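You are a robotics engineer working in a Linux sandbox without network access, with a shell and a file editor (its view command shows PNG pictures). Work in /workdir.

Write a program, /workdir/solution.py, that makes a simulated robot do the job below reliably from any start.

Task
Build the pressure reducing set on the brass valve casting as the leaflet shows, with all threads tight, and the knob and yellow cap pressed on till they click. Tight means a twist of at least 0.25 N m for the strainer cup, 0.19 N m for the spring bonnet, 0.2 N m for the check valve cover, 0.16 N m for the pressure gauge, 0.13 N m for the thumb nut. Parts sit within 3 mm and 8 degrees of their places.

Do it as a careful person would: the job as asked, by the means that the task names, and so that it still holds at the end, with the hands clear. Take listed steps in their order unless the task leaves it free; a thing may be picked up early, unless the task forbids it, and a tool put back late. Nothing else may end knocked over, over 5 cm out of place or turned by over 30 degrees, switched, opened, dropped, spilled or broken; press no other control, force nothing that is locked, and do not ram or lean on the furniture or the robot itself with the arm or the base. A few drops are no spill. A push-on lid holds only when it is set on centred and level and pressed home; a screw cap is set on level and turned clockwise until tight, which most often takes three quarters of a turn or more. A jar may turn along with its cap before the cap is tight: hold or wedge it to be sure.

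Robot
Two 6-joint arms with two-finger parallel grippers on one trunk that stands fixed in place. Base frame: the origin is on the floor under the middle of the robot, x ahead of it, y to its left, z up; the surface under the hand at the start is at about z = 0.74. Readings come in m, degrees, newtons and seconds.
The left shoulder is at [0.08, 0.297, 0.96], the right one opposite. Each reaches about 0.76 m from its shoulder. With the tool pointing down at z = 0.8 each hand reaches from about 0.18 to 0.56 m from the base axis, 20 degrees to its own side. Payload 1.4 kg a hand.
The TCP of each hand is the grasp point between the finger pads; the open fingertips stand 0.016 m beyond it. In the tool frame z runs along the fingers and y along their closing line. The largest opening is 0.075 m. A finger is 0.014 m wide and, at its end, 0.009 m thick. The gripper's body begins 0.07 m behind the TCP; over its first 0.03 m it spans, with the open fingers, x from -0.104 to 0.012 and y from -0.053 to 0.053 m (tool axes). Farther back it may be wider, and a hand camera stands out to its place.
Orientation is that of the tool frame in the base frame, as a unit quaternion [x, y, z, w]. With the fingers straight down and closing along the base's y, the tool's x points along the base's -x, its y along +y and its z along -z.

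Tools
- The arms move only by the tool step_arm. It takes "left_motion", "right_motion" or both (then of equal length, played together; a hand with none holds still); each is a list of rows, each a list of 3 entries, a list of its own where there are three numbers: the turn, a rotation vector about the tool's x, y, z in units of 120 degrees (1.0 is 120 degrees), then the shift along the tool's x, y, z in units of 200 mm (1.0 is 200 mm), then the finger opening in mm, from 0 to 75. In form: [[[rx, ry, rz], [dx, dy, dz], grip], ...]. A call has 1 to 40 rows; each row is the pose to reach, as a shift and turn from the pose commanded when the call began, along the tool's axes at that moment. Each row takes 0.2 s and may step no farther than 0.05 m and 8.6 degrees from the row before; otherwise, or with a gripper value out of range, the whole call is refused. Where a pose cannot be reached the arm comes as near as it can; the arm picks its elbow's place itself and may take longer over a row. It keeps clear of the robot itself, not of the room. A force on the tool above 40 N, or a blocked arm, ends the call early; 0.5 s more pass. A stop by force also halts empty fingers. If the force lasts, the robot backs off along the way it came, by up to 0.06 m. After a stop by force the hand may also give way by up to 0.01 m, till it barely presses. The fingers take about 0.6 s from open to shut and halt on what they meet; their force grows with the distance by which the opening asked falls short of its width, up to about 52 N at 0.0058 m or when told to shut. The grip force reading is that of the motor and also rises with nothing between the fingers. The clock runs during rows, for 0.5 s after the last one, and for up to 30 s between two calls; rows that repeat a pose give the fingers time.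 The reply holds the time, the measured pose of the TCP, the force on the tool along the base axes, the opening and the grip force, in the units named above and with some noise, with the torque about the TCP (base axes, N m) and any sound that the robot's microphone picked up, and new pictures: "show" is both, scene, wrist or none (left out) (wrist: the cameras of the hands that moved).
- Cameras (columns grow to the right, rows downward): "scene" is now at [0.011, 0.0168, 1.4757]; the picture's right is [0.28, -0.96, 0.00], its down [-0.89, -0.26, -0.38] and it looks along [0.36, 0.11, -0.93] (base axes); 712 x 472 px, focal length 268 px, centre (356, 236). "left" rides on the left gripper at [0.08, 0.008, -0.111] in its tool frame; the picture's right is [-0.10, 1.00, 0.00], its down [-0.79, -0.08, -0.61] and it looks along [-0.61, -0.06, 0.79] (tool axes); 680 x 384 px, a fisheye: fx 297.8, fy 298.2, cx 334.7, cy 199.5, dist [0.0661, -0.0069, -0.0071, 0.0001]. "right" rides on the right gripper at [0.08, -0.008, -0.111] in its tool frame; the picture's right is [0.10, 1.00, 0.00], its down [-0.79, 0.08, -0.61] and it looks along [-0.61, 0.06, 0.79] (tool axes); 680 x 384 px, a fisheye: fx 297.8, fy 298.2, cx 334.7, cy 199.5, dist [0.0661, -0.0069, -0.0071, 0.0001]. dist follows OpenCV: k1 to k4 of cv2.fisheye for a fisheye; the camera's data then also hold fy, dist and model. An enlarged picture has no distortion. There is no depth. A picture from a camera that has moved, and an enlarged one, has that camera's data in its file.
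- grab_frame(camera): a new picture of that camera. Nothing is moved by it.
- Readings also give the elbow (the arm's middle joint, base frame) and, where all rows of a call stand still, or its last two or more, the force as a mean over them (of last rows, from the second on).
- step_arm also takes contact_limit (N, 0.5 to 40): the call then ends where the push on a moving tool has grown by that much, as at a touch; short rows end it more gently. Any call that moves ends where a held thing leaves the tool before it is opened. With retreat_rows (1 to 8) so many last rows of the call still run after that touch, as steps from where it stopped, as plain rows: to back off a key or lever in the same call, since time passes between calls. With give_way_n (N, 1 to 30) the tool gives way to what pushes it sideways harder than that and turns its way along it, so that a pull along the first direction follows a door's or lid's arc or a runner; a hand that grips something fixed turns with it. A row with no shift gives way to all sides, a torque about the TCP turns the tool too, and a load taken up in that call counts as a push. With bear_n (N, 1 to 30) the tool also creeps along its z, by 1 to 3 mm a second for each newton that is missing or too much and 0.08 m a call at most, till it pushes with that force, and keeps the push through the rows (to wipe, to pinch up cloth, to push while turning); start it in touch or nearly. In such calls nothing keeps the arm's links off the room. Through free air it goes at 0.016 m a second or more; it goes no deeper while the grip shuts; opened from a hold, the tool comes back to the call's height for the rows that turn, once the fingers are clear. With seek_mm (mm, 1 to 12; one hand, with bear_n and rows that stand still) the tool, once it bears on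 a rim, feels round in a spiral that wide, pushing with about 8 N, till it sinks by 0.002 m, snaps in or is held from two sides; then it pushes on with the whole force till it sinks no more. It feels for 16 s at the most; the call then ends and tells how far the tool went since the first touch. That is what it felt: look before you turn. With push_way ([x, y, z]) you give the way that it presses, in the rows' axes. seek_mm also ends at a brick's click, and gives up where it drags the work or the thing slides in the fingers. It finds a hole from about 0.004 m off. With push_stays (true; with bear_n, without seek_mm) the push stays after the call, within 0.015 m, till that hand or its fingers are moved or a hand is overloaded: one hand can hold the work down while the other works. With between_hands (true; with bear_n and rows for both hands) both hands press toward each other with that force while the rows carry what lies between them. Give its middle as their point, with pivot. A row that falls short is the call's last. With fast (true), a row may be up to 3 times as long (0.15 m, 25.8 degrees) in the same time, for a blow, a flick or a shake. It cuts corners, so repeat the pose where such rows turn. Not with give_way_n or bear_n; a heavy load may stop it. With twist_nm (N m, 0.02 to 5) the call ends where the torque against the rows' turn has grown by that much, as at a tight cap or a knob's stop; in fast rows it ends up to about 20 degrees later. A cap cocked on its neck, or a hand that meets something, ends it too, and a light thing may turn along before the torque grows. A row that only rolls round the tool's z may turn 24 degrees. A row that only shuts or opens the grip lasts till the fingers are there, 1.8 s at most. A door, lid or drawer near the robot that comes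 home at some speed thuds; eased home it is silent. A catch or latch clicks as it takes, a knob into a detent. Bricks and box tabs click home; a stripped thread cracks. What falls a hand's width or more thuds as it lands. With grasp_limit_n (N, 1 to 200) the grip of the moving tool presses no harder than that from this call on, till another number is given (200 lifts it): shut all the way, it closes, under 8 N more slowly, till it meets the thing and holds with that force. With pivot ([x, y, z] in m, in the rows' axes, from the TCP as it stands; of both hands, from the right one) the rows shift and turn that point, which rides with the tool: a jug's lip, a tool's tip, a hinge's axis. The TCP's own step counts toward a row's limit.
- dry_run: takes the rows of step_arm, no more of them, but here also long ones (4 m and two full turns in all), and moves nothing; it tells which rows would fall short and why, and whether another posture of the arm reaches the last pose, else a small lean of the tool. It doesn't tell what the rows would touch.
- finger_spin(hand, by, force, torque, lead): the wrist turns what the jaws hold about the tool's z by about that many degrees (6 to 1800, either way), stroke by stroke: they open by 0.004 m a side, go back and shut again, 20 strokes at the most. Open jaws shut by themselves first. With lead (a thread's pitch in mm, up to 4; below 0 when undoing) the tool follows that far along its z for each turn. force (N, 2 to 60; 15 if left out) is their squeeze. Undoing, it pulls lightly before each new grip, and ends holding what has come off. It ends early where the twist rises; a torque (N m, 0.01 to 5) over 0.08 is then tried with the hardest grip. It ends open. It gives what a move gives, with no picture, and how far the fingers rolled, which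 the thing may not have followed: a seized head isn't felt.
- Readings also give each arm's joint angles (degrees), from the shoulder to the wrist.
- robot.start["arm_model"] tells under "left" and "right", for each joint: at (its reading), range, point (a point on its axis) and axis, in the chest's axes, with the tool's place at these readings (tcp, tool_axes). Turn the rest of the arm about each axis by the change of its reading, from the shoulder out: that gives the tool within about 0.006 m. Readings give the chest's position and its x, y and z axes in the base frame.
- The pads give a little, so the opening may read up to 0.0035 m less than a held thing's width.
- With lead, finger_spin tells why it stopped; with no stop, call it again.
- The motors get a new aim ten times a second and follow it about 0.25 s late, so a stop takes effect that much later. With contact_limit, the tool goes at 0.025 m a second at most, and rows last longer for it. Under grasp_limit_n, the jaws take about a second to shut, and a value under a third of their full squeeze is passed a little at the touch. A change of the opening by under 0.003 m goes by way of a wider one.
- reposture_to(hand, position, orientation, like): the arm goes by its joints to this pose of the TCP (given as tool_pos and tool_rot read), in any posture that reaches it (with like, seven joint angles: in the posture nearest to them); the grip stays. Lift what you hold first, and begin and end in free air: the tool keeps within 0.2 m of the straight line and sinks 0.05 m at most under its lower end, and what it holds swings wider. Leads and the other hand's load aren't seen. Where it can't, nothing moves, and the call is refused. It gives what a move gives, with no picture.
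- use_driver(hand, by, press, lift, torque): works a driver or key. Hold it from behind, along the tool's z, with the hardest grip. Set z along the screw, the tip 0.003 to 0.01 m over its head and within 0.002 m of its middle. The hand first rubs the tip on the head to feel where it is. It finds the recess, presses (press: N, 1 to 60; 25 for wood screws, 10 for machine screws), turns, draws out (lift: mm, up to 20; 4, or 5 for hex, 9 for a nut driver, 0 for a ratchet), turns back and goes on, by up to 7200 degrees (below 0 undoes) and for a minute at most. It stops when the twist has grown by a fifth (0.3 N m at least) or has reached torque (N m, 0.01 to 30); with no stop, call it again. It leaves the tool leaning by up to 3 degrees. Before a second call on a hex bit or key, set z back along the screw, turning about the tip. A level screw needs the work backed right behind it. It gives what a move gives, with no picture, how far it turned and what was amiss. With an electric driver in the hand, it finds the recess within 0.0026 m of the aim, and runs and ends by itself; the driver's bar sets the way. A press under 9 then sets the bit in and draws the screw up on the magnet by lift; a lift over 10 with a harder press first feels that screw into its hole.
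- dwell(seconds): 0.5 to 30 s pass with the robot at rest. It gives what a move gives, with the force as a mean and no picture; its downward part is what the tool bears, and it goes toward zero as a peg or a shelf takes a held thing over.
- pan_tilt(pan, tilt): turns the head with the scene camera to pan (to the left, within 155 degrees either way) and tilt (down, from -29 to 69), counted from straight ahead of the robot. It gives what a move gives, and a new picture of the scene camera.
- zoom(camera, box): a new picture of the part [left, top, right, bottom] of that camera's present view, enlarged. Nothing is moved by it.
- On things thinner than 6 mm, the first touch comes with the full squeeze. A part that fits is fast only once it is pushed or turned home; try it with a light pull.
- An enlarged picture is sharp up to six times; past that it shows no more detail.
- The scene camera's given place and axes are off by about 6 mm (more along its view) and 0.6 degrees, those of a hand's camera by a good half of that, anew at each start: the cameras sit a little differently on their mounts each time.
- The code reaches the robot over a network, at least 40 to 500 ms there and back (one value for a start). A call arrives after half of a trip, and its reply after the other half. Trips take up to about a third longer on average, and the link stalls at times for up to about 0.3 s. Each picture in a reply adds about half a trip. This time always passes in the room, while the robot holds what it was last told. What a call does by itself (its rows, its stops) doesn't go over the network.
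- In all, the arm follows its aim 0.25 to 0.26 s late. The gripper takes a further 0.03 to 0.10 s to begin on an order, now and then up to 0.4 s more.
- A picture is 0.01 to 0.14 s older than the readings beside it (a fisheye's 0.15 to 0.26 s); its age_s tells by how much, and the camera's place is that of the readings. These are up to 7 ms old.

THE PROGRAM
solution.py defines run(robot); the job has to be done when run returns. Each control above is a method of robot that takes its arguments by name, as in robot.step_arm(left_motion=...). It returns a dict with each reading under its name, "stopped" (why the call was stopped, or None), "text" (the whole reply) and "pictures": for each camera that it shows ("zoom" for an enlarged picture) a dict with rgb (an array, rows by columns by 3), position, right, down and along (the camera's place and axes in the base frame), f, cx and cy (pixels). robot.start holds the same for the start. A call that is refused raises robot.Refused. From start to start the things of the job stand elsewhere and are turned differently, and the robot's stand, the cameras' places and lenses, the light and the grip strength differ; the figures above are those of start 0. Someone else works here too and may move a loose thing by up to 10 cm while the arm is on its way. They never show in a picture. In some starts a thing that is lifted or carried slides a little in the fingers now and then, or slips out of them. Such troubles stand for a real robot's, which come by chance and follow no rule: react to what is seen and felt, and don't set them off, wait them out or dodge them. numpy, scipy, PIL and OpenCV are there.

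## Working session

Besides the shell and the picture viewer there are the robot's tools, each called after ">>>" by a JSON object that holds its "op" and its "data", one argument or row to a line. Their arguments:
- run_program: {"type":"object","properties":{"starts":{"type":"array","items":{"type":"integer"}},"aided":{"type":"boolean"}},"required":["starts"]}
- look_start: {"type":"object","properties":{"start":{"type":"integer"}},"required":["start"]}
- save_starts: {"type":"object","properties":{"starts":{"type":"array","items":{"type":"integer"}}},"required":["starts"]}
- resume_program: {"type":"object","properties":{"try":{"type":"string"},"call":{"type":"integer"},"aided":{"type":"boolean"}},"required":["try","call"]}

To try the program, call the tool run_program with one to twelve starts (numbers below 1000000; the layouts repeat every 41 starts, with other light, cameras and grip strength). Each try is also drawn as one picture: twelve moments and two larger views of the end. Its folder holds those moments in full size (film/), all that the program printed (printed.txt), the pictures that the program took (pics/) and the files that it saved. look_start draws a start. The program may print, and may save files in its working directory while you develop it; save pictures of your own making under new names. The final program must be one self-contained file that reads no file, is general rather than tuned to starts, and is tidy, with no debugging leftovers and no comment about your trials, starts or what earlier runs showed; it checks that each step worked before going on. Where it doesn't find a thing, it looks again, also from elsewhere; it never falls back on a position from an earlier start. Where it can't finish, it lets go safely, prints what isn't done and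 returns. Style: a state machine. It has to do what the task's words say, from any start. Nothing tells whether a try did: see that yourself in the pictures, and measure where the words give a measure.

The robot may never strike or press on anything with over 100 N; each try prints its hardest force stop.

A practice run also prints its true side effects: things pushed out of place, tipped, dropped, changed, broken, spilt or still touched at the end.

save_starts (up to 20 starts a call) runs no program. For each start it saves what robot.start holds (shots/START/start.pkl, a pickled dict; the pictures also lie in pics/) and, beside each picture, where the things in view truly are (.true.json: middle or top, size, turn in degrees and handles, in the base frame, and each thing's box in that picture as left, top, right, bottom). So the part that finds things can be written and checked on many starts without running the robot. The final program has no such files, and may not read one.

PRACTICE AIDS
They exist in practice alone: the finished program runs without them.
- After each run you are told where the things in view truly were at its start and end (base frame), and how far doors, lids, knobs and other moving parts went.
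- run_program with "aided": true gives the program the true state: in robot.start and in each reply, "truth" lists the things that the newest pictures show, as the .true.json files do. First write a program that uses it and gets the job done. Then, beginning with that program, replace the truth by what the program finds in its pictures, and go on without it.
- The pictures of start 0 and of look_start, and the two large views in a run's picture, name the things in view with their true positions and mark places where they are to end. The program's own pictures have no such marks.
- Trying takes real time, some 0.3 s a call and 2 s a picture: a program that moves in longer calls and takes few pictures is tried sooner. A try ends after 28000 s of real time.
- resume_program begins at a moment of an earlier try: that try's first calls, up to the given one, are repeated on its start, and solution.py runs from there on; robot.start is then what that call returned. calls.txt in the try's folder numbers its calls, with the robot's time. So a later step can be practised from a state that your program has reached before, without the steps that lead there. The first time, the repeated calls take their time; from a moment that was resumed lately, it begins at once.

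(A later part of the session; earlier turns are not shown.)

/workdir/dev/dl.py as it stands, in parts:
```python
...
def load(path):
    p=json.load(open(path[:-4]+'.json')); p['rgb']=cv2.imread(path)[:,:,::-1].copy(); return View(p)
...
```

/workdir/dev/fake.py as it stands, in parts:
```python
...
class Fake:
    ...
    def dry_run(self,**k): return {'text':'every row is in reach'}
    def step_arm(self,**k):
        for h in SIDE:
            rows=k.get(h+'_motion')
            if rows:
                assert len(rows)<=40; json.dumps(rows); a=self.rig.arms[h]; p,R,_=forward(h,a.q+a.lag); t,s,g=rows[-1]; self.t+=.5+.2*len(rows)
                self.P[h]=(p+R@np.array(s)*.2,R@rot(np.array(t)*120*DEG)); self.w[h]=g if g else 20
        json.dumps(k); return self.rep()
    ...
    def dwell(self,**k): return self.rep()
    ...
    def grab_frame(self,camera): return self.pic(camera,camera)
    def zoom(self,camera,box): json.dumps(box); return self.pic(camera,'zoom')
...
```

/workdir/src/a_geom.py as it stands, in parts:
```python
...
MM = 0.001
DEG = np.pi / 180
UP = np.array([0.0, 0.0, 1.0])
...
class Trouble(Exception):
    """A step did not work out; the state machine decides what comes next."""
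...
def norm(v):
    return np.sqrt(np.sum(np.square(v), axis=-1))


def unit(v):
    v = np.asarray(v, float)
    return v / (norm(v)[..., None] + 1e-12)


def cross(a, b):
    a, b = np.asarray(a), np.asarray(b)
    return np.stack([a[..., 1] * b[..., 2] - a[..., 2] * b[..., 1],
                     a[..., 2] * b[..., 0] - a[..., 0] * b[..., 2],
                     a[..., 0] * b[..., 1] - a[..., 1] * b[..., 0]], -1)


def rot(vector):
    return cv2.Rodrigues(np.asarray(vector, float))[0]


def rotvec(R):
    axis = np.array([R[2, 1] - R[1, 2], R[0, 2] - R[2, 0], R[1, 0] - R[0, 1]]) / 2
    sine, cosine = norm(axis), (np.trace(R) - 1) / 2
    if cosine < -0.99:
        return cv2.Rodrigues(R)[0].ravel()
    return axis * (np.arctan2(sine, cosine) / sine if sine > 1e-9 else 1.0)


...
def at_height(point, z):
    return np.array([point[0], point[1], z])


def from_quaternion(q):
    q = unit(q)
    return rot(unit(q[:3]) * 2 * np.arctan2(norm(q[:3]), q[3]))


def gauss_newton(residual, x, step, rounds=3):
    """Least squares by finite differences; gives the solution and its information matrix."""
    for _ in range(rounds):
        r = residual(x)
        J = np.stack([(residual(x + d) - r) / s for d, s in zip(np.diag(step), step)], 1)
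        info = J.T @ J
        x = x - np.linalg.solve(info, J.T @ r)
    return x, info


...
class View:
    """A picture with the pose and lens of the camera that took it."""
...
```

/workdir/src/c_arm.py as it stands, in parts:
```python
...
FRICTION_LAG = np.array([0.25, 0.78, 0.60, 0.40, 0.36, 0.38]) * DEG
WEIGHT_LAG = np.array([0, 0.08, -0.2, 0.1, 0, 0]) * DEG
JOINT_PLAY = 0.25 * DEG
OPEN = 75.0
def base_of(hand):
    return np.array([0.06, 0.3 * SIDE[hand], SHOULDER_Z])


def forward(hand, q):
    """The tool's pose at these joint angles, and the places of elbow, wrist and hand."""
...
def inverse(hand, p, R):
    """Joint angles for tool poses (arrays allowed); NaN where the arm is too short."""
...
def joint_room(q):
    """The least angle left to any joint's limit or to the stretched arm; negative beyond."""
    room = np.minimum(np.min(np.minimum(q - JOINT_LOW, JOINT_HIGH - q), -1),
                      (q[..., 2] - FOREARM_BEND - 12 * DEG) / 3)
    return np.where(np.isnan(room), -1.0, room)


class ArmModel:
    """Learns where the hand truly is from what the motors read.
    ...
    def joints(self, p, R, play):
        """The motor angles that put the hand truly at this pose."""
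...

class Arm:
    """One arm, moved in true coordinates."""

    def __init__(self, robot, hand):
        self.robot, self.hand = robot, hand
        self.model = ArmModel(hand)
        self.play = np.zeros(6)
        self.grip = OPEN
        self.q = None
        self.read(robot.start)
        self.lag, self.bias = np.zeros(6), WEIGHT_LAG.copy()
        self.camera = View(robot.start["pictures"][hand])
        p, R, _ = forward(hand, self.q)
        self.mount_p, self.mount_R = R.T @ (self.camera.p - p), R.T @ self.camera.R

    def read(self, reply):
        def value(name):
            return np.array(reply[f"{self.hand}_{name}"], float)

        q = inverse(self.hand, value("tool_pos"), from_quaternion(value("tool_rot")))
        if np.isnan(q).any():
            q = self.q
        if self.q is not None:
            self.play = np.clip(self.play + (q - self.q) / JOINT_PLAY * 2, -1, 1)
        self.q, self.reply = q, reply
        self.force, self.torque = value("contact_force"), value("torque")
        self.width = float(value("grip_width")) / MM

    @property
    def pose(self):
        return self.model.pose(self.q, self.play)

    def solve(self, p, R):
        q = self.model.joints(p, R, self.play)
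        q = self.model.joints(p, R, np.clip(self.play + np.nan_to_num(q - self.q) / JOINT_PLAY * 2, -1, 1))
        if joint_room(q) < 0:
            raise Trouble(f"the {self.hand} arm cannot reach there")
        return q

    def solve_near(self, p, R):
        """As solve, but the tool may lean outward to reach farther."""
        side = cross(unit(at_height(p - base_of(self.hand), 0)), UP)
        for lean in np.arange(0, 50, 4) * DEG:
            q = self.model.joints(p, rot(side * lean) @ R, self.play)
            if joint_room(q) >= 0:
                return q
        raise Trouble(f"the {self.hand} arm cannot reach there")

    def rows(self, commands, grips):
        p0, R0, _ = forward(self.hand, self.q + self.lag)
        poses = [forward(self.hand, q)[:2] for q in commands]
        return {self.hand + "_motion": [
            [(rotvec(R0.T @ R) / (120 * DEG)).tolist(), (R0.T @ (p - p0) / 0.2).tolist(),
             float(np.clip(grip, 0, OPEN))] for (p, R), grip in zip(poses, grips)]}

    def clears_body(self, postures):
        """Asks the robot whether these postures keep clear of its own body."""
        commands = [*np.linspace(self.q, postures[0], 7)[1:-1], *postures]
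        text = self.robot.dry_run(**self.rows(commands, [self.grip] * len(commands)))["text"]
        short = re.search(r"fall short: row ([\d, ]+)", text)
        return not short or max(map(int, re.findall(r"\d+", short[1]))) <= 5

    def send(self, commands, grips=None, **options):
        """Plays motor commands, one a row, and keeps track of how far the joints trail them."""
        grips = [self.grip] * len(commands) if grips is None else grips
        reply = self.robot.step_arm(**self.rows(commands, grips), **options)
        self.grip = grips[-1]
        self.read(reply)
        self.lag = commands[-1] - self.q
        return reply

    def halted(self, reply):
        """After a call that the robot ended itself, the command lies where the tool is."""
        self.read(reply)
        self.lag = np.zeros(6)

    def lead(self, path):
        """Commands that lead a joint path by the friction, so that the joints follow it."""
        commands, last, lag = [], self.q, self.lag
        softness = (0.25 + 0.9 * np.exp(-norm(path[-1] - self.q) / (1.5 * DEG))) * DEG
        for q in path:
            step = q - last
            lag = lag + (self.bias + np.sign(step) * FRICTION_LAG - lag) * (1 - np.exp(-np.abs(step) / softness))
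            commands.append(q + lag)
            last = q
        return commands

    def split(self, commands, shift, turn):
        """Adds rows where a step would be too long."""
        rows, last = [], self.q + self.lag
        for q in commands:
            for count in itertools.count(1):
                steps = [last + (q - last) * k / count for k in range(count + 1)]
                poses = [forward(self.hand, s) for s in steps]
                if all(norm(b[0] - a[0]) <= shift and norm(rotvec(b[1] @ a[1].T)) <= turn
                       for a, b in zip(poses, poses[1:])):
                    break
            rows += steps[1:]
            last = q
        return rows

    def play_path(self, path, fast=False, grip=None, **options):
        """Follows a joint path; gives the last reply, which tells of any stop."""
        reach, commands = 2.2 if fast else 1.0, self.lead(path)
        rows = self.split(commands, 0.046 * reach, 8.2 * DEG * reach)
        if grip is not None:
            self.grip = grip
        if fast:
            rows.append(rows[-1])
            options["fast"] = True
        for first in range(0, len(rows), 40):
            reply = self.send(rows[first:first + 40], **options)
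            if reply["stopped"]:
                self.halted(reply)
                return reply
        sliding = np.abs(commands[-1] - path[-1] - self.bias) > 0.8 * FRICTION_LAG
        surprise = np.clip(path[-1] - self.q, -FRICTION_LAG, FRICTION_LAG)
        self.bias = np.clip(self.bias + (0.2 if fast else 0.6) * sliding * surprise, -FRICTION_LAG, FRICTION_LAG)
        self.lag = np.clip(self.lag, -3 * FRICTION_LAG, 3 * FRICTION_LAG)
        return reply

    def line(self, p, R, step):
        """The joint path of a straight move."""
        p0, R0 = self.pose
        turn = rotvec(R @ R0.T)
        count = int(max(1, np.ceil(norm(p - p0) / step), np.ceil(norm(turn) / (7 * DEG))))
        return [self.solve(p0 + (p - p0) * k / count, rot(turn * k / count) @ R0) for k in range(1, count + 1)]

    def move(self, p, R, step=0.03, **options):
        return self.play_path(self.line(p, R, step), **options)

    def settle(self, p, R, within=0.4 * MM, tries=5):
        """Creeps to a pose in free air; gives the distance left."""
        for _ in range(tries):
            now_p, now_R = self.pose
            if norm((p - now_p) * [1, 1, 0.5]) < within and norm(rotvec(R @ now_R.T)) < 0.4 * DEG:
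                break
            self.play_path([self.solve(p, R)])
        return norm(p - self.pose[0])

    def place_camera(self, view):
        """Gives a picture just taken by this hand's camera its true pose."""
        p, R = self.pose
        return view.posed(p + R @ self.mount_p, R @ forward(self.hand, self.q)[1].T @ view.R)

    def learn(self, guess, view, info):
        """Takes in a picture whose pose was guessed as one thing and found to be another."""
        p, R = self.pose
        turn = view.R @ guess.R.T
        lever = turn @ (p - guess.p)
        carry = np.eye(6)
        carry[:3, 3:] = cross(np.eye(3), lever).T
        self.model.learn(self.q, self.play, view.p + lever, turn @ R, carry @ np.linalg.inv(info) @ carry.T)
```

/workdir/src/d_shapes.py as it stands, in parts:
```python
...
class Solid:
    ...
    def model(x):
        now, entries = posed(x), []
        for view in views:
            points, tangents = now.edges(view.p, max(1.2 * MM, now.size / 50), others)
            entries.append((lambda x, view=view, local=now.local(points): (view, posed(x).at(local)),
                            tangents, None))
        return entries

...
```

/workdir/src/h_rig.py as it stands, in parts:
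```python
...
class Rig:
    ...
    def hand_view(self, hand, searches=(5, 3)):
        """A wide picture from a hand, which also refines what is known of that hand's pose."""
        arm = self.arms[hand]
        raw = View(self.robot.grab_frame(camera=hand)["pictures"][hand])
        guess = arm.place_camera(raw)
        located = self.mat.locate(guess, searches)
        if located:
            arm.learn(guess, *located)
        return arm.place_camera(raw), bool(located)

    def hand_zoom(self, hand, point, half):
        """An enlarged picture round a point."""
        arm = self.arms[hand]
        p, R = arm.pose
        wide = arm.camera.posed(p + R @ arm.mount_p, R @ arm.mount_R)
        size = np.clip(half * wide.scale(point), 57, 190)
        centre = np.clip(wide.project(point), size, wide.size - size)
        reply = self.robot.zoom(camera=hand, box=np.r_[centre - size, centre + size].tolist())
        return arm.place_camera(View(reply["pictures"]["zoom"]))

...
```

View /workdir/start0/pics/000_scene.png

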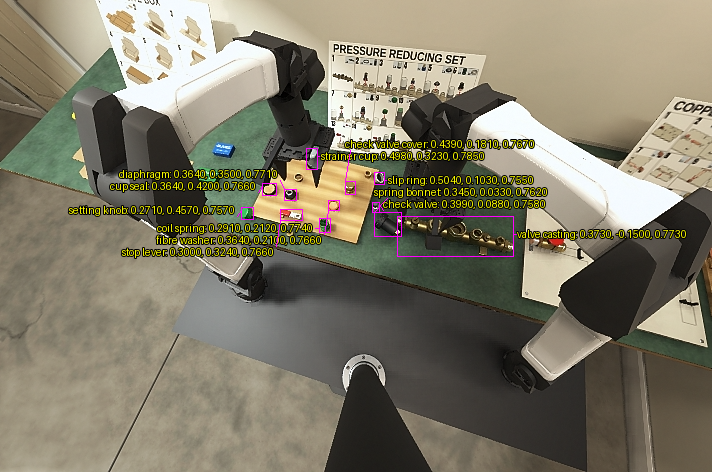

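```bash
cd /workdir && python3 -c "
import json
d=json.load(open('shots/1/pics/000_scene.true.json'))
print({k:v for k,v in d.items() if k!='things'})
for o in d['things']: print(o)
"; cat runs/017_start1/printed.txt | cut -c1-260 | head -120; ls tmp | head -100
```

```text
{'time_s': 0.0}
{'name': 'valve casting', 'centre': [0.465, -0.198, 0.773], 'size': [0.325, 0.072, 0.066], 'yaw': 86.0, 'tilt': 0, 'foot_top_z': [0.74, 0.806], 'box': [364, 213, 480, 244]}
{'name': 'strainer mesh', 'centre': [0.552, 0.32, 0.794], 'size': [0.023, 0.023, 0.06], 'yaw': -90.0, 'tilt': 0, 'foot_top_z': [0.764, 0.824], 'box': [229, 184, 245, 203]}
{'name': 'cup seal', 'centre': [0.414, 0.32, 0.766], 'size': [0.042, 0.042, 0.004], 'yaw': -90.0, 'tilt': 0, 'foot_top_z': [0.764, 0.768], 'box': [222, 234, 239, 249]}
{'name': 'reducer cartridge', 'centre': [0.48, 0.389, 0.757], 'size': [0.022, 0.022, 0.033], 'yaw': 51.0, 'tilt': 0, 'foot_top_z': [0.74, 0.773], 'box': [208, 217, 218, 228]}
{'name': 'diaphragm', 'centre': [0.414, 0.25, 0.771], 'size': [0.035, 0.035, 0.014], 'yaw': -90.0, 'tilt': 0, 'foot_top_z': [0.764, 0.778], 'box': [250, 235, 264, 247]}
{'name': 'slip ring', 'centre': [0.372, 0.4, 0.745], 'size': [0.035, 0.035, 0.011], 'yaw': -157.0, 'tilt': 0, 'foot_top_z': [0.74, 0.751], 'box': [192, 252, 208, 265]}
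{'name': 'coil spring', 'centre': [0.339, 0.325, 0.774], 'size': [0.026, 0.026, 0.04], 'yaw': -102.0, 'tilt': 0, 'foot_top_z': [0.754, 0.794], 'box': [214, 258, 230, 273]}
{'name': 'spring plate', 'centre': [0.363, 0.013, 0.763], 'size': [0.027, 0.027, 0.019], 'yaw': -54.0, 'tilt': 0, 'foot_top_z': [0.754, 0.773], 'box': [339, 255, 350, 265]}
{'name': 'check valve', 'centre': [0.387, 0.182, 0.772], 'size': [0.02, 0.02, 0.036], 'yaw': -28.0, 'tilt': 0, 'foot_top_z': [0.754, 0.79], 'box': [277, 244, 286, 256]}
{'name': 'fibre washer', 'centre': [0.414, 0.11, 0.766], 'size': [0.032, 0.032, 0.004], 'yaw': -90.0, 'tilt': 0, 'foot_top_z': [0.764, 0.768], 'box': [303, 236, 315, 247]}
{'name': 'stop lever', 'centre': [0.35, 0.224, 0.766], 'size': [0.065, 0.017, 0.012], 'yaw': -90.0, 'tilt': 0, 'foot_top_z': [0.76, 0.772], 'box': [250, 259, 277, 267]}
{'name': 'strainer cup', 'centre': [0.541, 0.098, 0.785], 'size': [0.043, 0.043, 0.061], 'yaw': 9.0, 'tilt': 0, 'foot_top_z': [0.754, 0.815], 'box': [308, 189, 324, 212]}
{'name': 'spring bonnet', 'centre': [0.58, 0.261, 0.791], 'size': [0.05, 0.05, 0.073], 'yaw': 46.0, 'tilt': 0, 'foot_top_z': [0.754, 0.827], 'box': [251, 176, 272, 201]}
{'name': 'setting knob', 'centre': [0.538, 0.394, 0.749], 'size': [0.033, 0.033, 0.018], 'yaw': 76.0, 'tilt': 0, 'foot_top_z': [0.74, 0.758], 'box': [209, 201, 223, 213]}
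{'name': 'check valve cover', 'centre': [0.352, -0.162, 0.753], 'size': [0.032, 0.032, 0.027], 'yaw': 94.0, 'tilt': 0, 'foot_top_z': [0.74, 0.767], 'box': [404, 259, 417, 273]}
{'name': 'test point cap', 'centre': [0.3, 0.236, 0.748], 'size': [0.016, 0.016, 0.017], 'yaw': 105.0, 'tilt': 0, 'foot_top_z': [0.74, 0.757], 'box': [253, 280, 261, 288]}
pick right pressure gauge c 0.9 lean 0 mat True moved [1.4  2.12 0.07] sh 0.52 miss [ 0.39  0.23 -0.25] w 40.0 39.1 39.1 gf 44.5
  held [-0.54  0.04 38.96] d [-0.24  0.   -1.8 ] axis [ 0.33 -0.43] sh 0.67
  yaw 292 cost 1.8 top 52
  held [-0.05  0.01 39.07] d [ 0.49 -0.03  0.11] axis [ 0.07 -0.56] sh 0.69
  port moved [ 1.27 -0.3  -0.02] sh 0.39
  +10 [ 1.04  1.53 63.25] tilt [-0.54 -0.44] F [-6.9 -3.6 -0.5] Tz 0.01 w 39.1 roll 89  
  +6 [ 1.37  1.2  59.15] tilt [-0.04 -0.08] F [-7.7 -3.5 -0.9] Tz 0.01 w 39.1 roll 89  
  +3 [ 0.86  0.95 54.87] tilt [-0.12 -0.16] F [1.9 1.1 0.3] Tz -0.03 w 39.1 roll 89  
  down [ 0.96  0.82 44.01] tilt [-0.09 -0.07] F [1.4 1.1 3.7] Tz -0.01 w 39.1 roll 89  [("right joints allow a turn about the tool's z of", [20.0, -210.0])]
[stash 63 t=69 pressure gauge]
  spun [-1.23 -6.71 30.85] tilt [1.09 0.59] F [1.  2.7 0.1] Tz -0.01 w 40.4 roll 118 the arm has no room for the strokes [('fingers rolled', 3.0), ('strokes', 3)]
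   >> .1] | right_torque: [-0.1, -0.13, -0.01] | right_grip_width: 0.0404 | right_grasp_force: 15.1 | right_joint angles: [22.7, 46.2, 0.0, 78.6, 55.7, 88.1, 117.7] | right_elbow: [0.2546, -0.2211, 1.1451] | chest position: [-0.0001, -0.0001, 0.9601] | chest a
pick left test point cap c 1.6 lean 0 mat True moved [ 2.31 -0.35 -0.04] sh 0.86 miss [-0.52 -0.13 -0.29] w 16.0 15.3 15.3 gf 20.9
pick right test point cap c 0.9 lean 0 mat True moved [-0.94  0.79 -0.01] sh 0.82 miss [ 0.62  0.65 -0.15] w 16.0 14.8 14.8 gf 41.1
  held [-1.72 -0.09 21.05] d [-0.86 -0.15  1.4 ] axis [ 0.65 -0.16] sh 0.83
  yaw 322 cost 1.4 top 55
  held [-2.03  0.3  20.96] d [-0.31  0.39 -0.09] axis [ 0.6  -0.09] sh 0.84
  port moved [ 0.39  0.65 -0.16] sh 0.49
  +10 [-1.9  -0.3  77.71] tilt [-0.64 -0.13] F [-6.8 -3.1  6.8] Tz 0.07 w 14.8 roll 56  
  +6 [-0.69  0.16 78.15] tilt [-0.15 -0.84] F [-8.3 -5.7 10.1] Tz -0.01 w 14.8 roll 55  
  +3 [-1.16 -0.07 76.95] tilt [-0.17 -0.73] F [ 1.2 -3.8 17.4] Tz 0.03 w 14.7 roll 55  
  down [-1.81 -0.31 79.11] tilt [ 0.11 -1.19] F [-0.3 -0.1  1. ] Tz 0.02 w 14.6 roll 55 es on the row's line, as far along as the tool got [("right joints allow a turn about the tool's z of", [60.0, -180.0]), ('stopped in row 9 (right hand)', "the force on the
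  seek [-1.87  0.29 77.47] tilt [-1.24 -1.64] F [-5.2 -4.   5.5] Tz 0.07 w 14.6 roll 56  [('left_mean force', [0.02, -0.12, -0.01]), ('right_mean force', [0.34, -1.57, 6.96]), ("right joints allow a turn about the tool's z of", [60.0, -180.0]), ('the right too
   >> [0.2625, -0.227, 1.1344] | right joints allow a turn about the tool's z of: [60.0, -180.0] | the right tool went since the first touch: [-0.0001, 0.0003, -0.0002] | chest position: [-0.0002, -0.0001, 0.9601] | chest axes: [[1.0, 0.0, 0.0001], [0.0, 1.0, 
  bear 8 [-1.5   0.25 77.53] tilt [-1.33 -1.54] F [ 1.5 -2.8  9. ] Tz -0.02 w 14.6 roll 56  [('left_mean force', [-0.24, -0.12, 0.27]), ('right_mean force', [1.01, -2.63, 8.98]), ("right joints allow a turn about the tool's z of", [60.0, -180.0])]
  bear 15 [-1.54  0.31 76.6 ] tilt [-1.44 -1.6 ] F [ 2.5 -2.4 14.1] Tz -0.01 w 14.6 roll 56  [('left_mean force', [-0.06, 0.1, -0.18]), ('right_mean force', [2.83, -2.39, 13.55]), ("right joints allow a turn about the tool's z of", [60.0, -180.0])]
  bear 25 [-1.16  0.87 75.48] tilt [-1.52 -2.06] F [-2.5 -6.  20. ] Tz 0.0 w 14.9 roll 55  [('left_mean force', [0.09, -0.21, 0.01]), ('right_mean force', [0.63, -4.15, 18.2]), ("right joints allow a turn about the tool's z of", [60.0, -180.0])]
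  TRUE [-26.68 -16.82] [ 0. 17.] tilt 180 yaw -73.0 casting [0.465, -0.198, 0.773] 86.0
TROUBLE fibre washer the right arm fell short
pick left check valve c 0.6 lean 0 mat True moved [-1.71  2.11 -0.  ] sh 0.00 miss [-0.26  0.01 -0.04] w 20.0 0.1 0.1 gf 44.1
pick right check valve c 1.0 lean 0 mat True moved [3.62 0.06 0.  ] sh 0.02 miss [ 0.88 -1.5   2.3 ] w 14.0 0.0 0.0 gf 44.6
  held [-2.86  0.19 35.21] d [-1.73  0.   -0.7 ] axis [-0.87 -0.28] sh 0.02
  yaw 22 cost 1.0 top 62
  held [-2.71  0.2  35.28] d [0.15 0.01 0.08] axis [-1.4  -0.33] sh 0.18
  port moved [-0.56  0.07 -0.13] sh 0.56
  +10 [-3.25 -3.82 64.7 ] tilt [0.71 0.52] F [ 6.7  2.7 -0.1] Tz 0.01 w 0.0 roll -3  
  +6 [-0.08 -1.4  67.78] tilt [0.08 0.16] F [ 0.2 -0.9 -1.8] Tz 0.0 w 0.0 roll -3  
  +3 [ 3.03  1.1  66.95] tilt [-0.78 -0.14] F [3.  1.1 0.8] Tz 0.0 w 0.0 roll -3  
  down [ 0.27 -0.31 45.9 ] tilt [0.28 0.07] F [-2.2 -0.3 -0.4] Tz 0.07 w 0.0 roll -3 es on the row's line, as far along as the tool got [("right joints allow a turn about the tool's z of", [120.0, -120.0]), ('stopped in row 8 (right hand)', "the force on the t
  TRUE [-114.68  276.12] [14. 50.] tilt 0 yaw -29.0 casting [0.465, -0.198, 0.773] 86.0
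pick right check valve cover c 1.0 lean 0 mat True moved [0.87 0.56 0.05] sh 0.68 miss [ 1.17  0.43 -0.04] w 32.0 32.1 32.1 gf 44.5
  held [ 1.27 -0.37 17.11] d [ 1.9  -0.35 -2.01] axis [-1.59  0.34] sh 0.58
  yaw 278 cost 1.6 top 84
  held [ 1.95 -0.56 16.77] d [ 0.69 -0.19 -0.34] axis [-2.31  0.61] sh 0.63
  port moved [ 0.25 -0.49 -0.01] sh 0.56
  +10 [ 1.46  0.27 91.97] tilt [0.36 0.2 ] F [ 3.3  0.6 -0.6] Tz 0.05 w 32.1 roll 97  
  +6 [-2.    0.33 88.51] tilt [0.62 0.25] F [ 3.   0.9 -0.1] Tz 0.05 w 32.1 roll 97  
  +3 [-0.63  0.34 87.91] tilt [0.22 0.13] F [ 6.7  1.2 -1.5] Tz -0.04 w 32.1 roll 97  
  lower [-1.21 -0.31 69.72] tilt [0.21 0.1 ] F [0.4 1.1 2.3] Tz 0.0 w 32.1 roll 97  [("right joints allow a turn about the tool's z of", [20.0, -220.0])]
  +3 [-1.01 -0.44 64.35] tilt [0.21 0.1 ] F [-0.2 -0.3  2. ] Tz 0.0 w 32.1 roll 97  
  down [-0.21  0.52 59.06] tilt [ 0.06 -0.06] F [-0.7  0.5  3.2] Tz -0.04 w 32.1 roll 97  [("right joints allow a turn about the tool's z of", [20.0, -220.0])]
[stash 196 t=254 check valve cover]
  spun [-0.68 -5.38 46.69] tilt [0.29 0.09] F [-0.1  0.2  0.1] Tz 0.25 w 32.5 roll 116 the arm has no room for the strokes [('fingers rolled', 3.0), ('strokes', 3)]
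   >> right_torque: [0.0, 0.02, 0.25] | right_grip_width: 0.0325 | right_grasp_force: 13.5 | right_joint angles: [16.0, 39.9, 0.0, 91.3, 48.5, 90.8, 116.3] | right_elbow: [0.2391, -0.2496, 1.1625] | chest position: [-0.0001, -0.0001, 0.9601] | chest axes: [[1.
  TRUE [ 0.33 -1.81] [57. 84.] tilt 0 yaw -43.0 casting [0.465, -0.198, 0.773] 85.0
pick left stop lever c 3.8 lean 0 mat True moved [ 1.2  -1.03 -0.63] sh 0.49 miss [ 0.4  -1.02 -0.11] w 17.0 16.4 16.4 gf 21.0
pick right stop lever c 0.7 lean 0 mat True moved [-0.84  0.85  0.99] sh 0.58 miss [ 0.57  2.16 -0.49] w 17.0 14.1 14.1 gf 43.6
  held [ 0.24 -0.3  16.43] d [ 0.46 -0.25 -1.1 ] axis [-2.82  0.05] sh 0.57
  yaw -94 cost 1.4 top 66
  held [ 0.76 -1.02 16.34] d [ 0.52 -0.72 -0.08] axis [-3.15 -0.02] sh 0.66
  port moved [-1.56 -0.49 -0.02] sh 0.63
  +10 [-2.68 -0.27 74.93] tilt [ 0.47 -0.37] F [ 2.7 -1.6 -0.4] Tz 0.04 w 14.1 roll 86  
  +6 [ 0.01  0.56 72.83] tilt [-0.25 -0.1 ] F [-0.2 -0.2  0.4] Tz 0.01 w 14.1 roll 86  
  +3 [ 0.28  0.95 69.25] tilt [-0.09 -0.1 ] F [ 0.8 -0.4  0.7] Tz 0.04 w 14.1 roll 86  
  down [-1.34  0.7  50.27] tilt [-0.04 -0.02] F [-1.3  0.3  4.4] Tz -0.01 w 14.1 roll 86  [("right joints allow a turn about the tool's z of", [30.0, -210.0])]
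  TRUE [ -3.74 -25.38] [48. 60.] tilt 0 yaw 84.0 casting [0.465, -0.198, 0.773] 85.0
pick right thumb nut c 3.7 lean 6 mat True moved [-0.97 -1.04 -0.03] sh 0.68 miss [ 1.65  1.24 -2.77] w 19.0 18.9 18.9 gf 22.3
pick right thumb nut c 0.8 lean 0 mat True moved [0.48 0.71 0.02] sh 0.71 miss [-0.06 -0.16  0.18] w 19.0 18.8 18.8 gf 45.4
  held [-0.31  0.05 19.64] d [-0.12  0.02 -0.46] axis [-1.07 -0.08] sh 0.56
  yaw 0 cost 0.2 top 66
  held [ 0.1   0.07 19.17] d [ 0.41  0.02 -0.46] axis [-1.83 -0.08] sh 0.58
  port moved [ 0.23  0.75 -0.06] sh 0.62
  +10 [-4.26  1.69 72.46] tilt [ 1.   -0.09] F [ 8.  -0.4 -1.6] Tz -0.04 w 18.8 roll -3  
  +6 [-1.39  0.03 73.71] tilt [ 0.09 -0.  ] F [-1.8  0.7 -1.3] Tz -0.03 w 18.8 roll -4  
  +3 [ 3.39 -1.49 71.66] tilt [-1.06 -0.03] F [ 1.9 -0.2  0.6] Tz -0.02 w 18.8 roll -4  
  down [ 1.28 -0.9  67.66] tilt [-0.71 -0.01] F [ 0.1 -0.4  1. ] Tz 0.03 w 18.8 roll -4 es on the row's line, as far along as the tool got [("right joints allow a turn about the tool's z of", [120.0, -110.0]), ('stopped in row 4 (right hand)', "the force on th
  seek [ 1.86 -1.46 66.47] tilt [-0.61  0.1 ] F [-3.5 -0.9  6.1] Tz -0.01 w 18.8 roll -4  [('left_mean force', [0.11, -0.13, -0.03]), ('right_mean force', [-1.21, 0.0, 6.85]), ("right joints allow a turn about the tool's z of", [120.0, -110.0]), ('the right to
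   >> [0.2554, -0.3068, 1.158] | right joints allow a turn about the tool's z of: [120.0, -110.0] | the right tool went since the first touch: [0.0003, -0.0001, 0.0] | chest position: [-0.0002, 0.0, 0.9601] | chest axes: [[1.0, 0.0, 0.0001], [0.0, 1.0, -0.0001
[stash 292 t=395 thumb nut]
  spun [ 10.07 -13.33  54.  ] tilt [-3.96 -0.93] F [-0.3 -0.7  0.8] Tz 0.01 w 0.2 roll 95 the grip shut on nothing [('left_mean force', [-0.19, -0.18, -0.1]), ('right_mean force', [0.02, 0.19, 0.79]), ('fingers rolled', 100.0), ('strokes', 2)]
   >> 2, 0.19, 0.79] | right_torque: [0.05, 0.0, 0.01] | right_grip_width: 0.0002 | right_grasp_force: 35.2 | right_joint angles: [-10.3, 32.7, 0.0, 101.9, 41.0, 88.8, 94.8] | right_elbow: [0.2228, -0.3297, 1.1824] | chest position: [-0.0001, -0.0001, 0.9601] 
a.png
b.png
cast_a.png
cast_r.png
fake
fit.png
fric.png
grip_a.png
grip_r.png
lay0.png
lay1.png
m.png
m2.png
parts_a.png
parts_b.png
parts_r1.png
parts_r2.png
tips.png
```

```bash
cd /workdir && python3 - <<'EOF'
import re
s=open('src/c_arm.py').read()
i=s.index('class Arm:')
head=s[:i]
new='''class Arm:
    """One arm, moved in true coordinates.

    The motors' aim is kept as joint angles; it is unknown after a call that the robot steered itself.
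    """

    def __init__(self, robot, hand):
        self.robot, self.hand = robot, hand
        self.model = ArmModel(hand)
        self.play = np.zeros(6)
        self.grip = OPEN
        self.q = self.aim = None
        self.resting = False
        self.read(robot.start)
        self.camera = View(robot.start["pictures"][hand])
        p, R, _ = forward(hand, self.q)
        self.mount_p, self.mount_R = R.T @ (self.camera.p - p), R.T @ self.camera.R

    def read(self, reply):
        def value(name):
            return np.array(reply[f"{self.hand}_{name}"], float)

        q = inverse(self.hand, value("tool_pos"), from_quaternion(value("tool_rot")))
        if np.isnan(q).any():
            q = self.q
        if self.q is not None:
            self.play = np.clip(self.play + (q - self.q) / JOINT_PLAY * 2, -1, 1)
        self.q, self.reply = q, reply
        self.force, self.torque = value("contact_force"), value("torque")
        self.width = float(value("grip_width")) / MM
        return reply

    @property
    def pose(self):
        return self.model.pose(self.q, self.play)

    def solve(self, p, R):
        q = self.model.joints(p, R, self.play)
        q = self.model.joints(p, R, np.clip(self.play + np.nan_to_num(q - self.q) / JOINT_PLAY * 2, -1, 1))
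        if joint_room(q) < 0:
            raise Trouble(f"the {self.hand} arm cannot reach there")
        return q

    def solve_near(self, p, R):
        """As solve, but the tool may lean outward to reach farther."""
        side = cross(unit(at_height(p - base_of(self.hand), 0)), UP)
        for lean in np.arange(0, 50, 4) * DEG:
            q = self.model.joints(p, rot(side * lean) @ R, self.play)
            if joint_room(q) >= 0:
                return q
        raise Trouble(f"the {self.hand} arm cannot reach there")

    def rows(self, aims, grips):
        p0, R0, _ = forward(self.hand, self.q if self.aim is None else self.aim)
        poses = [forward(self.hand, q)[:2] for q in aims]
        return {self.hand + "_motion": [
            [(rotvec(R0.T @ R) / (120 * DEG)).tolist(), (R0.T @ (p - p0) / 0.2).tolist(),
             float(np.clip(grip, 0, OPEN))] for (p, R), grip in zip(poses, grips)]}

    def clears_body(self, postures):
        """Asks the robot whether these postures keep clear of its own body."""
        aims = [*np.linspace(self.q, postures[0], 7)[1:-1], *postures]
        text = self.robot.dry_run(**self.rows(aims, [self.grip] * len(aims)))["text"]
        short = re.search(r"fall short: row ([\\d, ]+)", text)
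        return not short or max(map(int, re.findall(r"\\d+", short[1]))) <= 5

    def send(self, aims, **options):
        reply = self.read(self.robot.step_arm(**self.rows(aims, [self.grip] * len(aims)), **options))
        self.aim = None if reply["stopped"] or "bear_n" in options else aims[-1]
        self.resting = False
        return reply

    def stay(self, rows=1, grip=None, **options):
        """Rows that stand still: to work the fingers, or to let the robot press."""
        self.grip = self.grip if grip is None else grip
        aim = self.aim
        reply = self.send([self.q if aim is None else aim] * rows, **options)
        if aim is None:
            self.aim = None
        return reply

    def aim_at(self, aim):
        """Gives the motors an aim near by, whatever their aim was before."""
        p, R, _ = forward(self.hand, aim)
        reply = self.read(self.robot.reposture_to(
            hand=self.hand, position=p.tolist(), orientation=to_quaternion(R).tolist(),
            like=self.reply[f"{self.hand}_joint angles"]))
        self.aim, self.resting = None if reply["stopped"] else aim, False
        return reply

    def rest(self):
        """Lets the joints creep to a halt."""
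        if not self.resting:
            self.read(self.robot.dwell(seconds=0.5))
        self.resting = True

    def lead(self, path):
        """Aims that lead a joint path by the friction, so that the joints follow it."""
        aims, last = [], self.q
        lag = np.zeros(6) if self.aim is None else np.clip(self.aim - self.q, -2 * FRICTION_LAG, 2 * FRICTION_LAG)
        softness = (0.25 + 0.9 * np.exp(-norm(path[-1] - self.q) / (1.5 * DEG))) * DEG
        for q in path:
            step = q - last
            lag = lag + (WEIGHT_LAG + np.sign(step) * FRICTION_LAG - lag) * (1 - np.exp(-np.abs(step) / softness))
            aims.append(q + lag)
            last = q
        return aims

    def split(self, aims, shift, turn):
        """Adds rows where a step would be too long."""
        rows, last = [], self.aim
        for q in aims:
            for count in itertools.count(1):
                steps = [last + (q - last) * k / count for k in range(count + 1)]
                poses = [forward(self.hand, s) for s in steps]
                if all(norm(b[0] - a[0]) <= shift and norm(rotvec(b[1] @ a[1].T)) <= turn
                       for a, b in zip(poses, poses[1:])):
                    break
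            rows += steps[1:]
            last = q
        return rows

    def play_path(self, path, fast=False, grip=None, **options):
        """Follows a joint path; gives the last reply, which tells of any stop."""
        if self.aim is None:
            self.aim_at(self.q)
            self.aim = self.q if self.aim is None else self.aim
        reach = 2.2 if fast else 1.0
        rows = self.split(self.lead(path), 0.046 * reach, 8.2 * DEG * reach)
        self.grip = self.grip if grip is None else grip
        if fast:
            rows.append(rows[-1])
            options["fast"] = True
        for first in range(0, len(rows), 40):
            reply = self.send(rows[first:first + 40], **options)
            if self.aim is None:
                break
        return reply

    def line(self, p, R, step):
        """The joint path of a straight move."""
        p0, R0 = self.pose
        turn = rotvec(R @ R0.T)
        count = int(max(1, np.ceil(norm(p - p0) / step), np.ceil(norm(turn) / (7 * DEG))))
        return [self.solve(p0 + (p - p0) * k / count, rot(turn * k / count) @ R0) for k in range(1, count + 1)]

    def move(self, p, R, step=0.03, **options):
        return self.play_path(self.line(p, R, step), **options)

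    def creep(self, q):
        """A short and exact step."""
        return self.aim_at(self.lead([q])[-1])

'''
tail=s[s.index('    def place_camera'):]
open('src/c_arm.py','w').write(head+new+tail)
s=open('src/a_geom.py').read()
s=s.replace('''def gauss_newton(''','''def to_quaternion(R):
    vector = rotvec(R)
    return np.r_[unit(vector) * np.sin(norm(vector) / 2), np.cos(norm(vector) / 2)]


def gauss_newton(''')
open('src/a_geom.py','w').write(s)
s=open('src/h_rig.py').read()
s=s.replace('''        raw = View(self.robot.grab_frame(camera=hand)["pictures"][hand])''','''        arm.rest()
        raw = View(arm.read(self.robot.grab_frame(camera=hand))["pictures"][hand])''')
s=s.replace('''        arm = self.arms[hand]
        p, R = arm.pose
        wide =''','''        arm = self.arms[hand]
        arm.rest()
        p, R = arm.pose
        wide =''')
s=s.replace('''reply = self.robot.zoom(camera=hand, box=np.r_[centre - size, centre + size].tolist())
''','''reply = arm.read(self.robot.zoom(camera=hand, box=np.r_[centre - size, centre + size].tolist()))
''')
open('src/h_rig.py','w').write(s)
EOF
python3 - <<'EOF'
import pickle,glob
d=pickle.load(open('/workdir/runs/005_start1/log.pkl','rb'))
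print(type(d),len(d))
for x in d[:30]:
    try: print(x[0] if isinstance(x,(list,tuple)) else type(x), [list(y.keys()) for y in x if isinstance(y,dict)][-1][:30])
    except Exception as e: print(e)
EOF
head -c 1500 runs/017_start1/calls.txt; ls runs/017_start1 | head -30
```

```text
<class 'tuple'> 2
list index out of range
list index out of range
1 1.7 s step_arm
2 3.9 s step_arm
3 5.0 s pan_tilt
4 5.2 s zoom
5 5.4 s zoom
6 5.5 s zoom
7 5.8 s zoom
8 6.0 s zoom
9 6.2 s zoom
10 6.4 s zoom
11 6.5 s zoom
12 6.7 s zoom
13 6.9 s zoom
14 7.1 s zoom
15 7.2 s zoom
16 10.8 s step_arm
17 10.9 s zoom
18 11.2 s grab_frame
19 13.6 s step_arm
20 13.7 s grab_frame
21 16.6 s step_arm
22 16.7 s grab_frame
23 19.3 s step_arm
24 19.5 s grab_frame
25 21.4 s step_arm
26 21.6 s grab_frame
27 24.6 s step_arm
28 26.3 s step_arm
29 26.4 s zoom
30 26.7 s grab_frame
31 29.0 s step_arm
32 29.1 s grab_frame
33 32.3 s step_arm
34 32.4 s grab_frame
35 34.8 s step_arm
36 34.9 s grab_frame
37 36.9 s step_arm
38 36.9 s grab_frame
39 44.7 s step_arm
40 44.8 s grab_frame
41 45.2 s zoom
42 46.2 s step_arm
43 47.2 s step_arm
44 48.1 s step_arm
45 49.0 s step_arm
46 50.4 s step_arm
47 51.7 s step_arm
48 51.8 s zoom
49 53.6 s step_arm
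50 56.3 s step_arm
51 56.4 s grab_frame
52 56.7 s zoom
53 58.5 s step_arm
54 58.6 s zoom
55 60.8 s step_arm
56 62.8 s step_arm
57 62.9 s grab_frame
58 63.5 s zoom
59 63.9 s zoom
60 65.6 s step_arm
61 66.5 s step_arm
62 67.3 s step_arm
63 69.2 s step_arm
64 95.8 s finger_spin
65 96.8 s step_arm
66 98.5 s step_arm
67 98.6 s zoom
68 102.1 s step_arm
69 102.2 s dry_run
70 103.8 s step_arm
71 103.9 s grab_frame
72 104.4 s zoom
73 105.5 s step_arm
74 106.3 s step_arm
75 107.2 s step_arm
76 108.0 s step_arm
77 109.7 s step_arm
78 110.9 s step_arm
79 111.2 s dry_run
80 113.1 s step_arm
81 113.9 s step_arm
82 114.0 s grab_frame
83 115.300_pick_pressure_gauge.json
00_pick_pressure_gauge.png
01_held_pressure_gauge.json
01_held_pressure_gauge.png
02_side0_pressure_gauge.json
02_side0_pressure_gauge.png
03_side1_pressure_gauge.json
03_side1_pressure_gauge.png
04_held_pressure_gauge.json
04_held_pressure_gauge.png
05_port_pressure_gauge.json
05_port_pressure_gauge.png
06_done_pressure_gauge.json
06_done_pressure_gauge.png
07_pick_test_point_cap.json
07_pick_test_point_cap.png
08_pick_test_point_cap.json
08_pick_test_point_cap.png
09_held_test_point_cap.json
09_held_test_point_cap.png
10_side0_test_point_cap.json
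10_side0_test_point_cap.png
11_side1_test_point_cap.json
11_side1_test_point_cap.png
12_held_test_point_cap.json
12_held_test_point_cap.png
13_port_test_point_cap.json
13_port_test_point_cap.png
14_done_test_point_cap.json
14_done_test_point_cap.png
```

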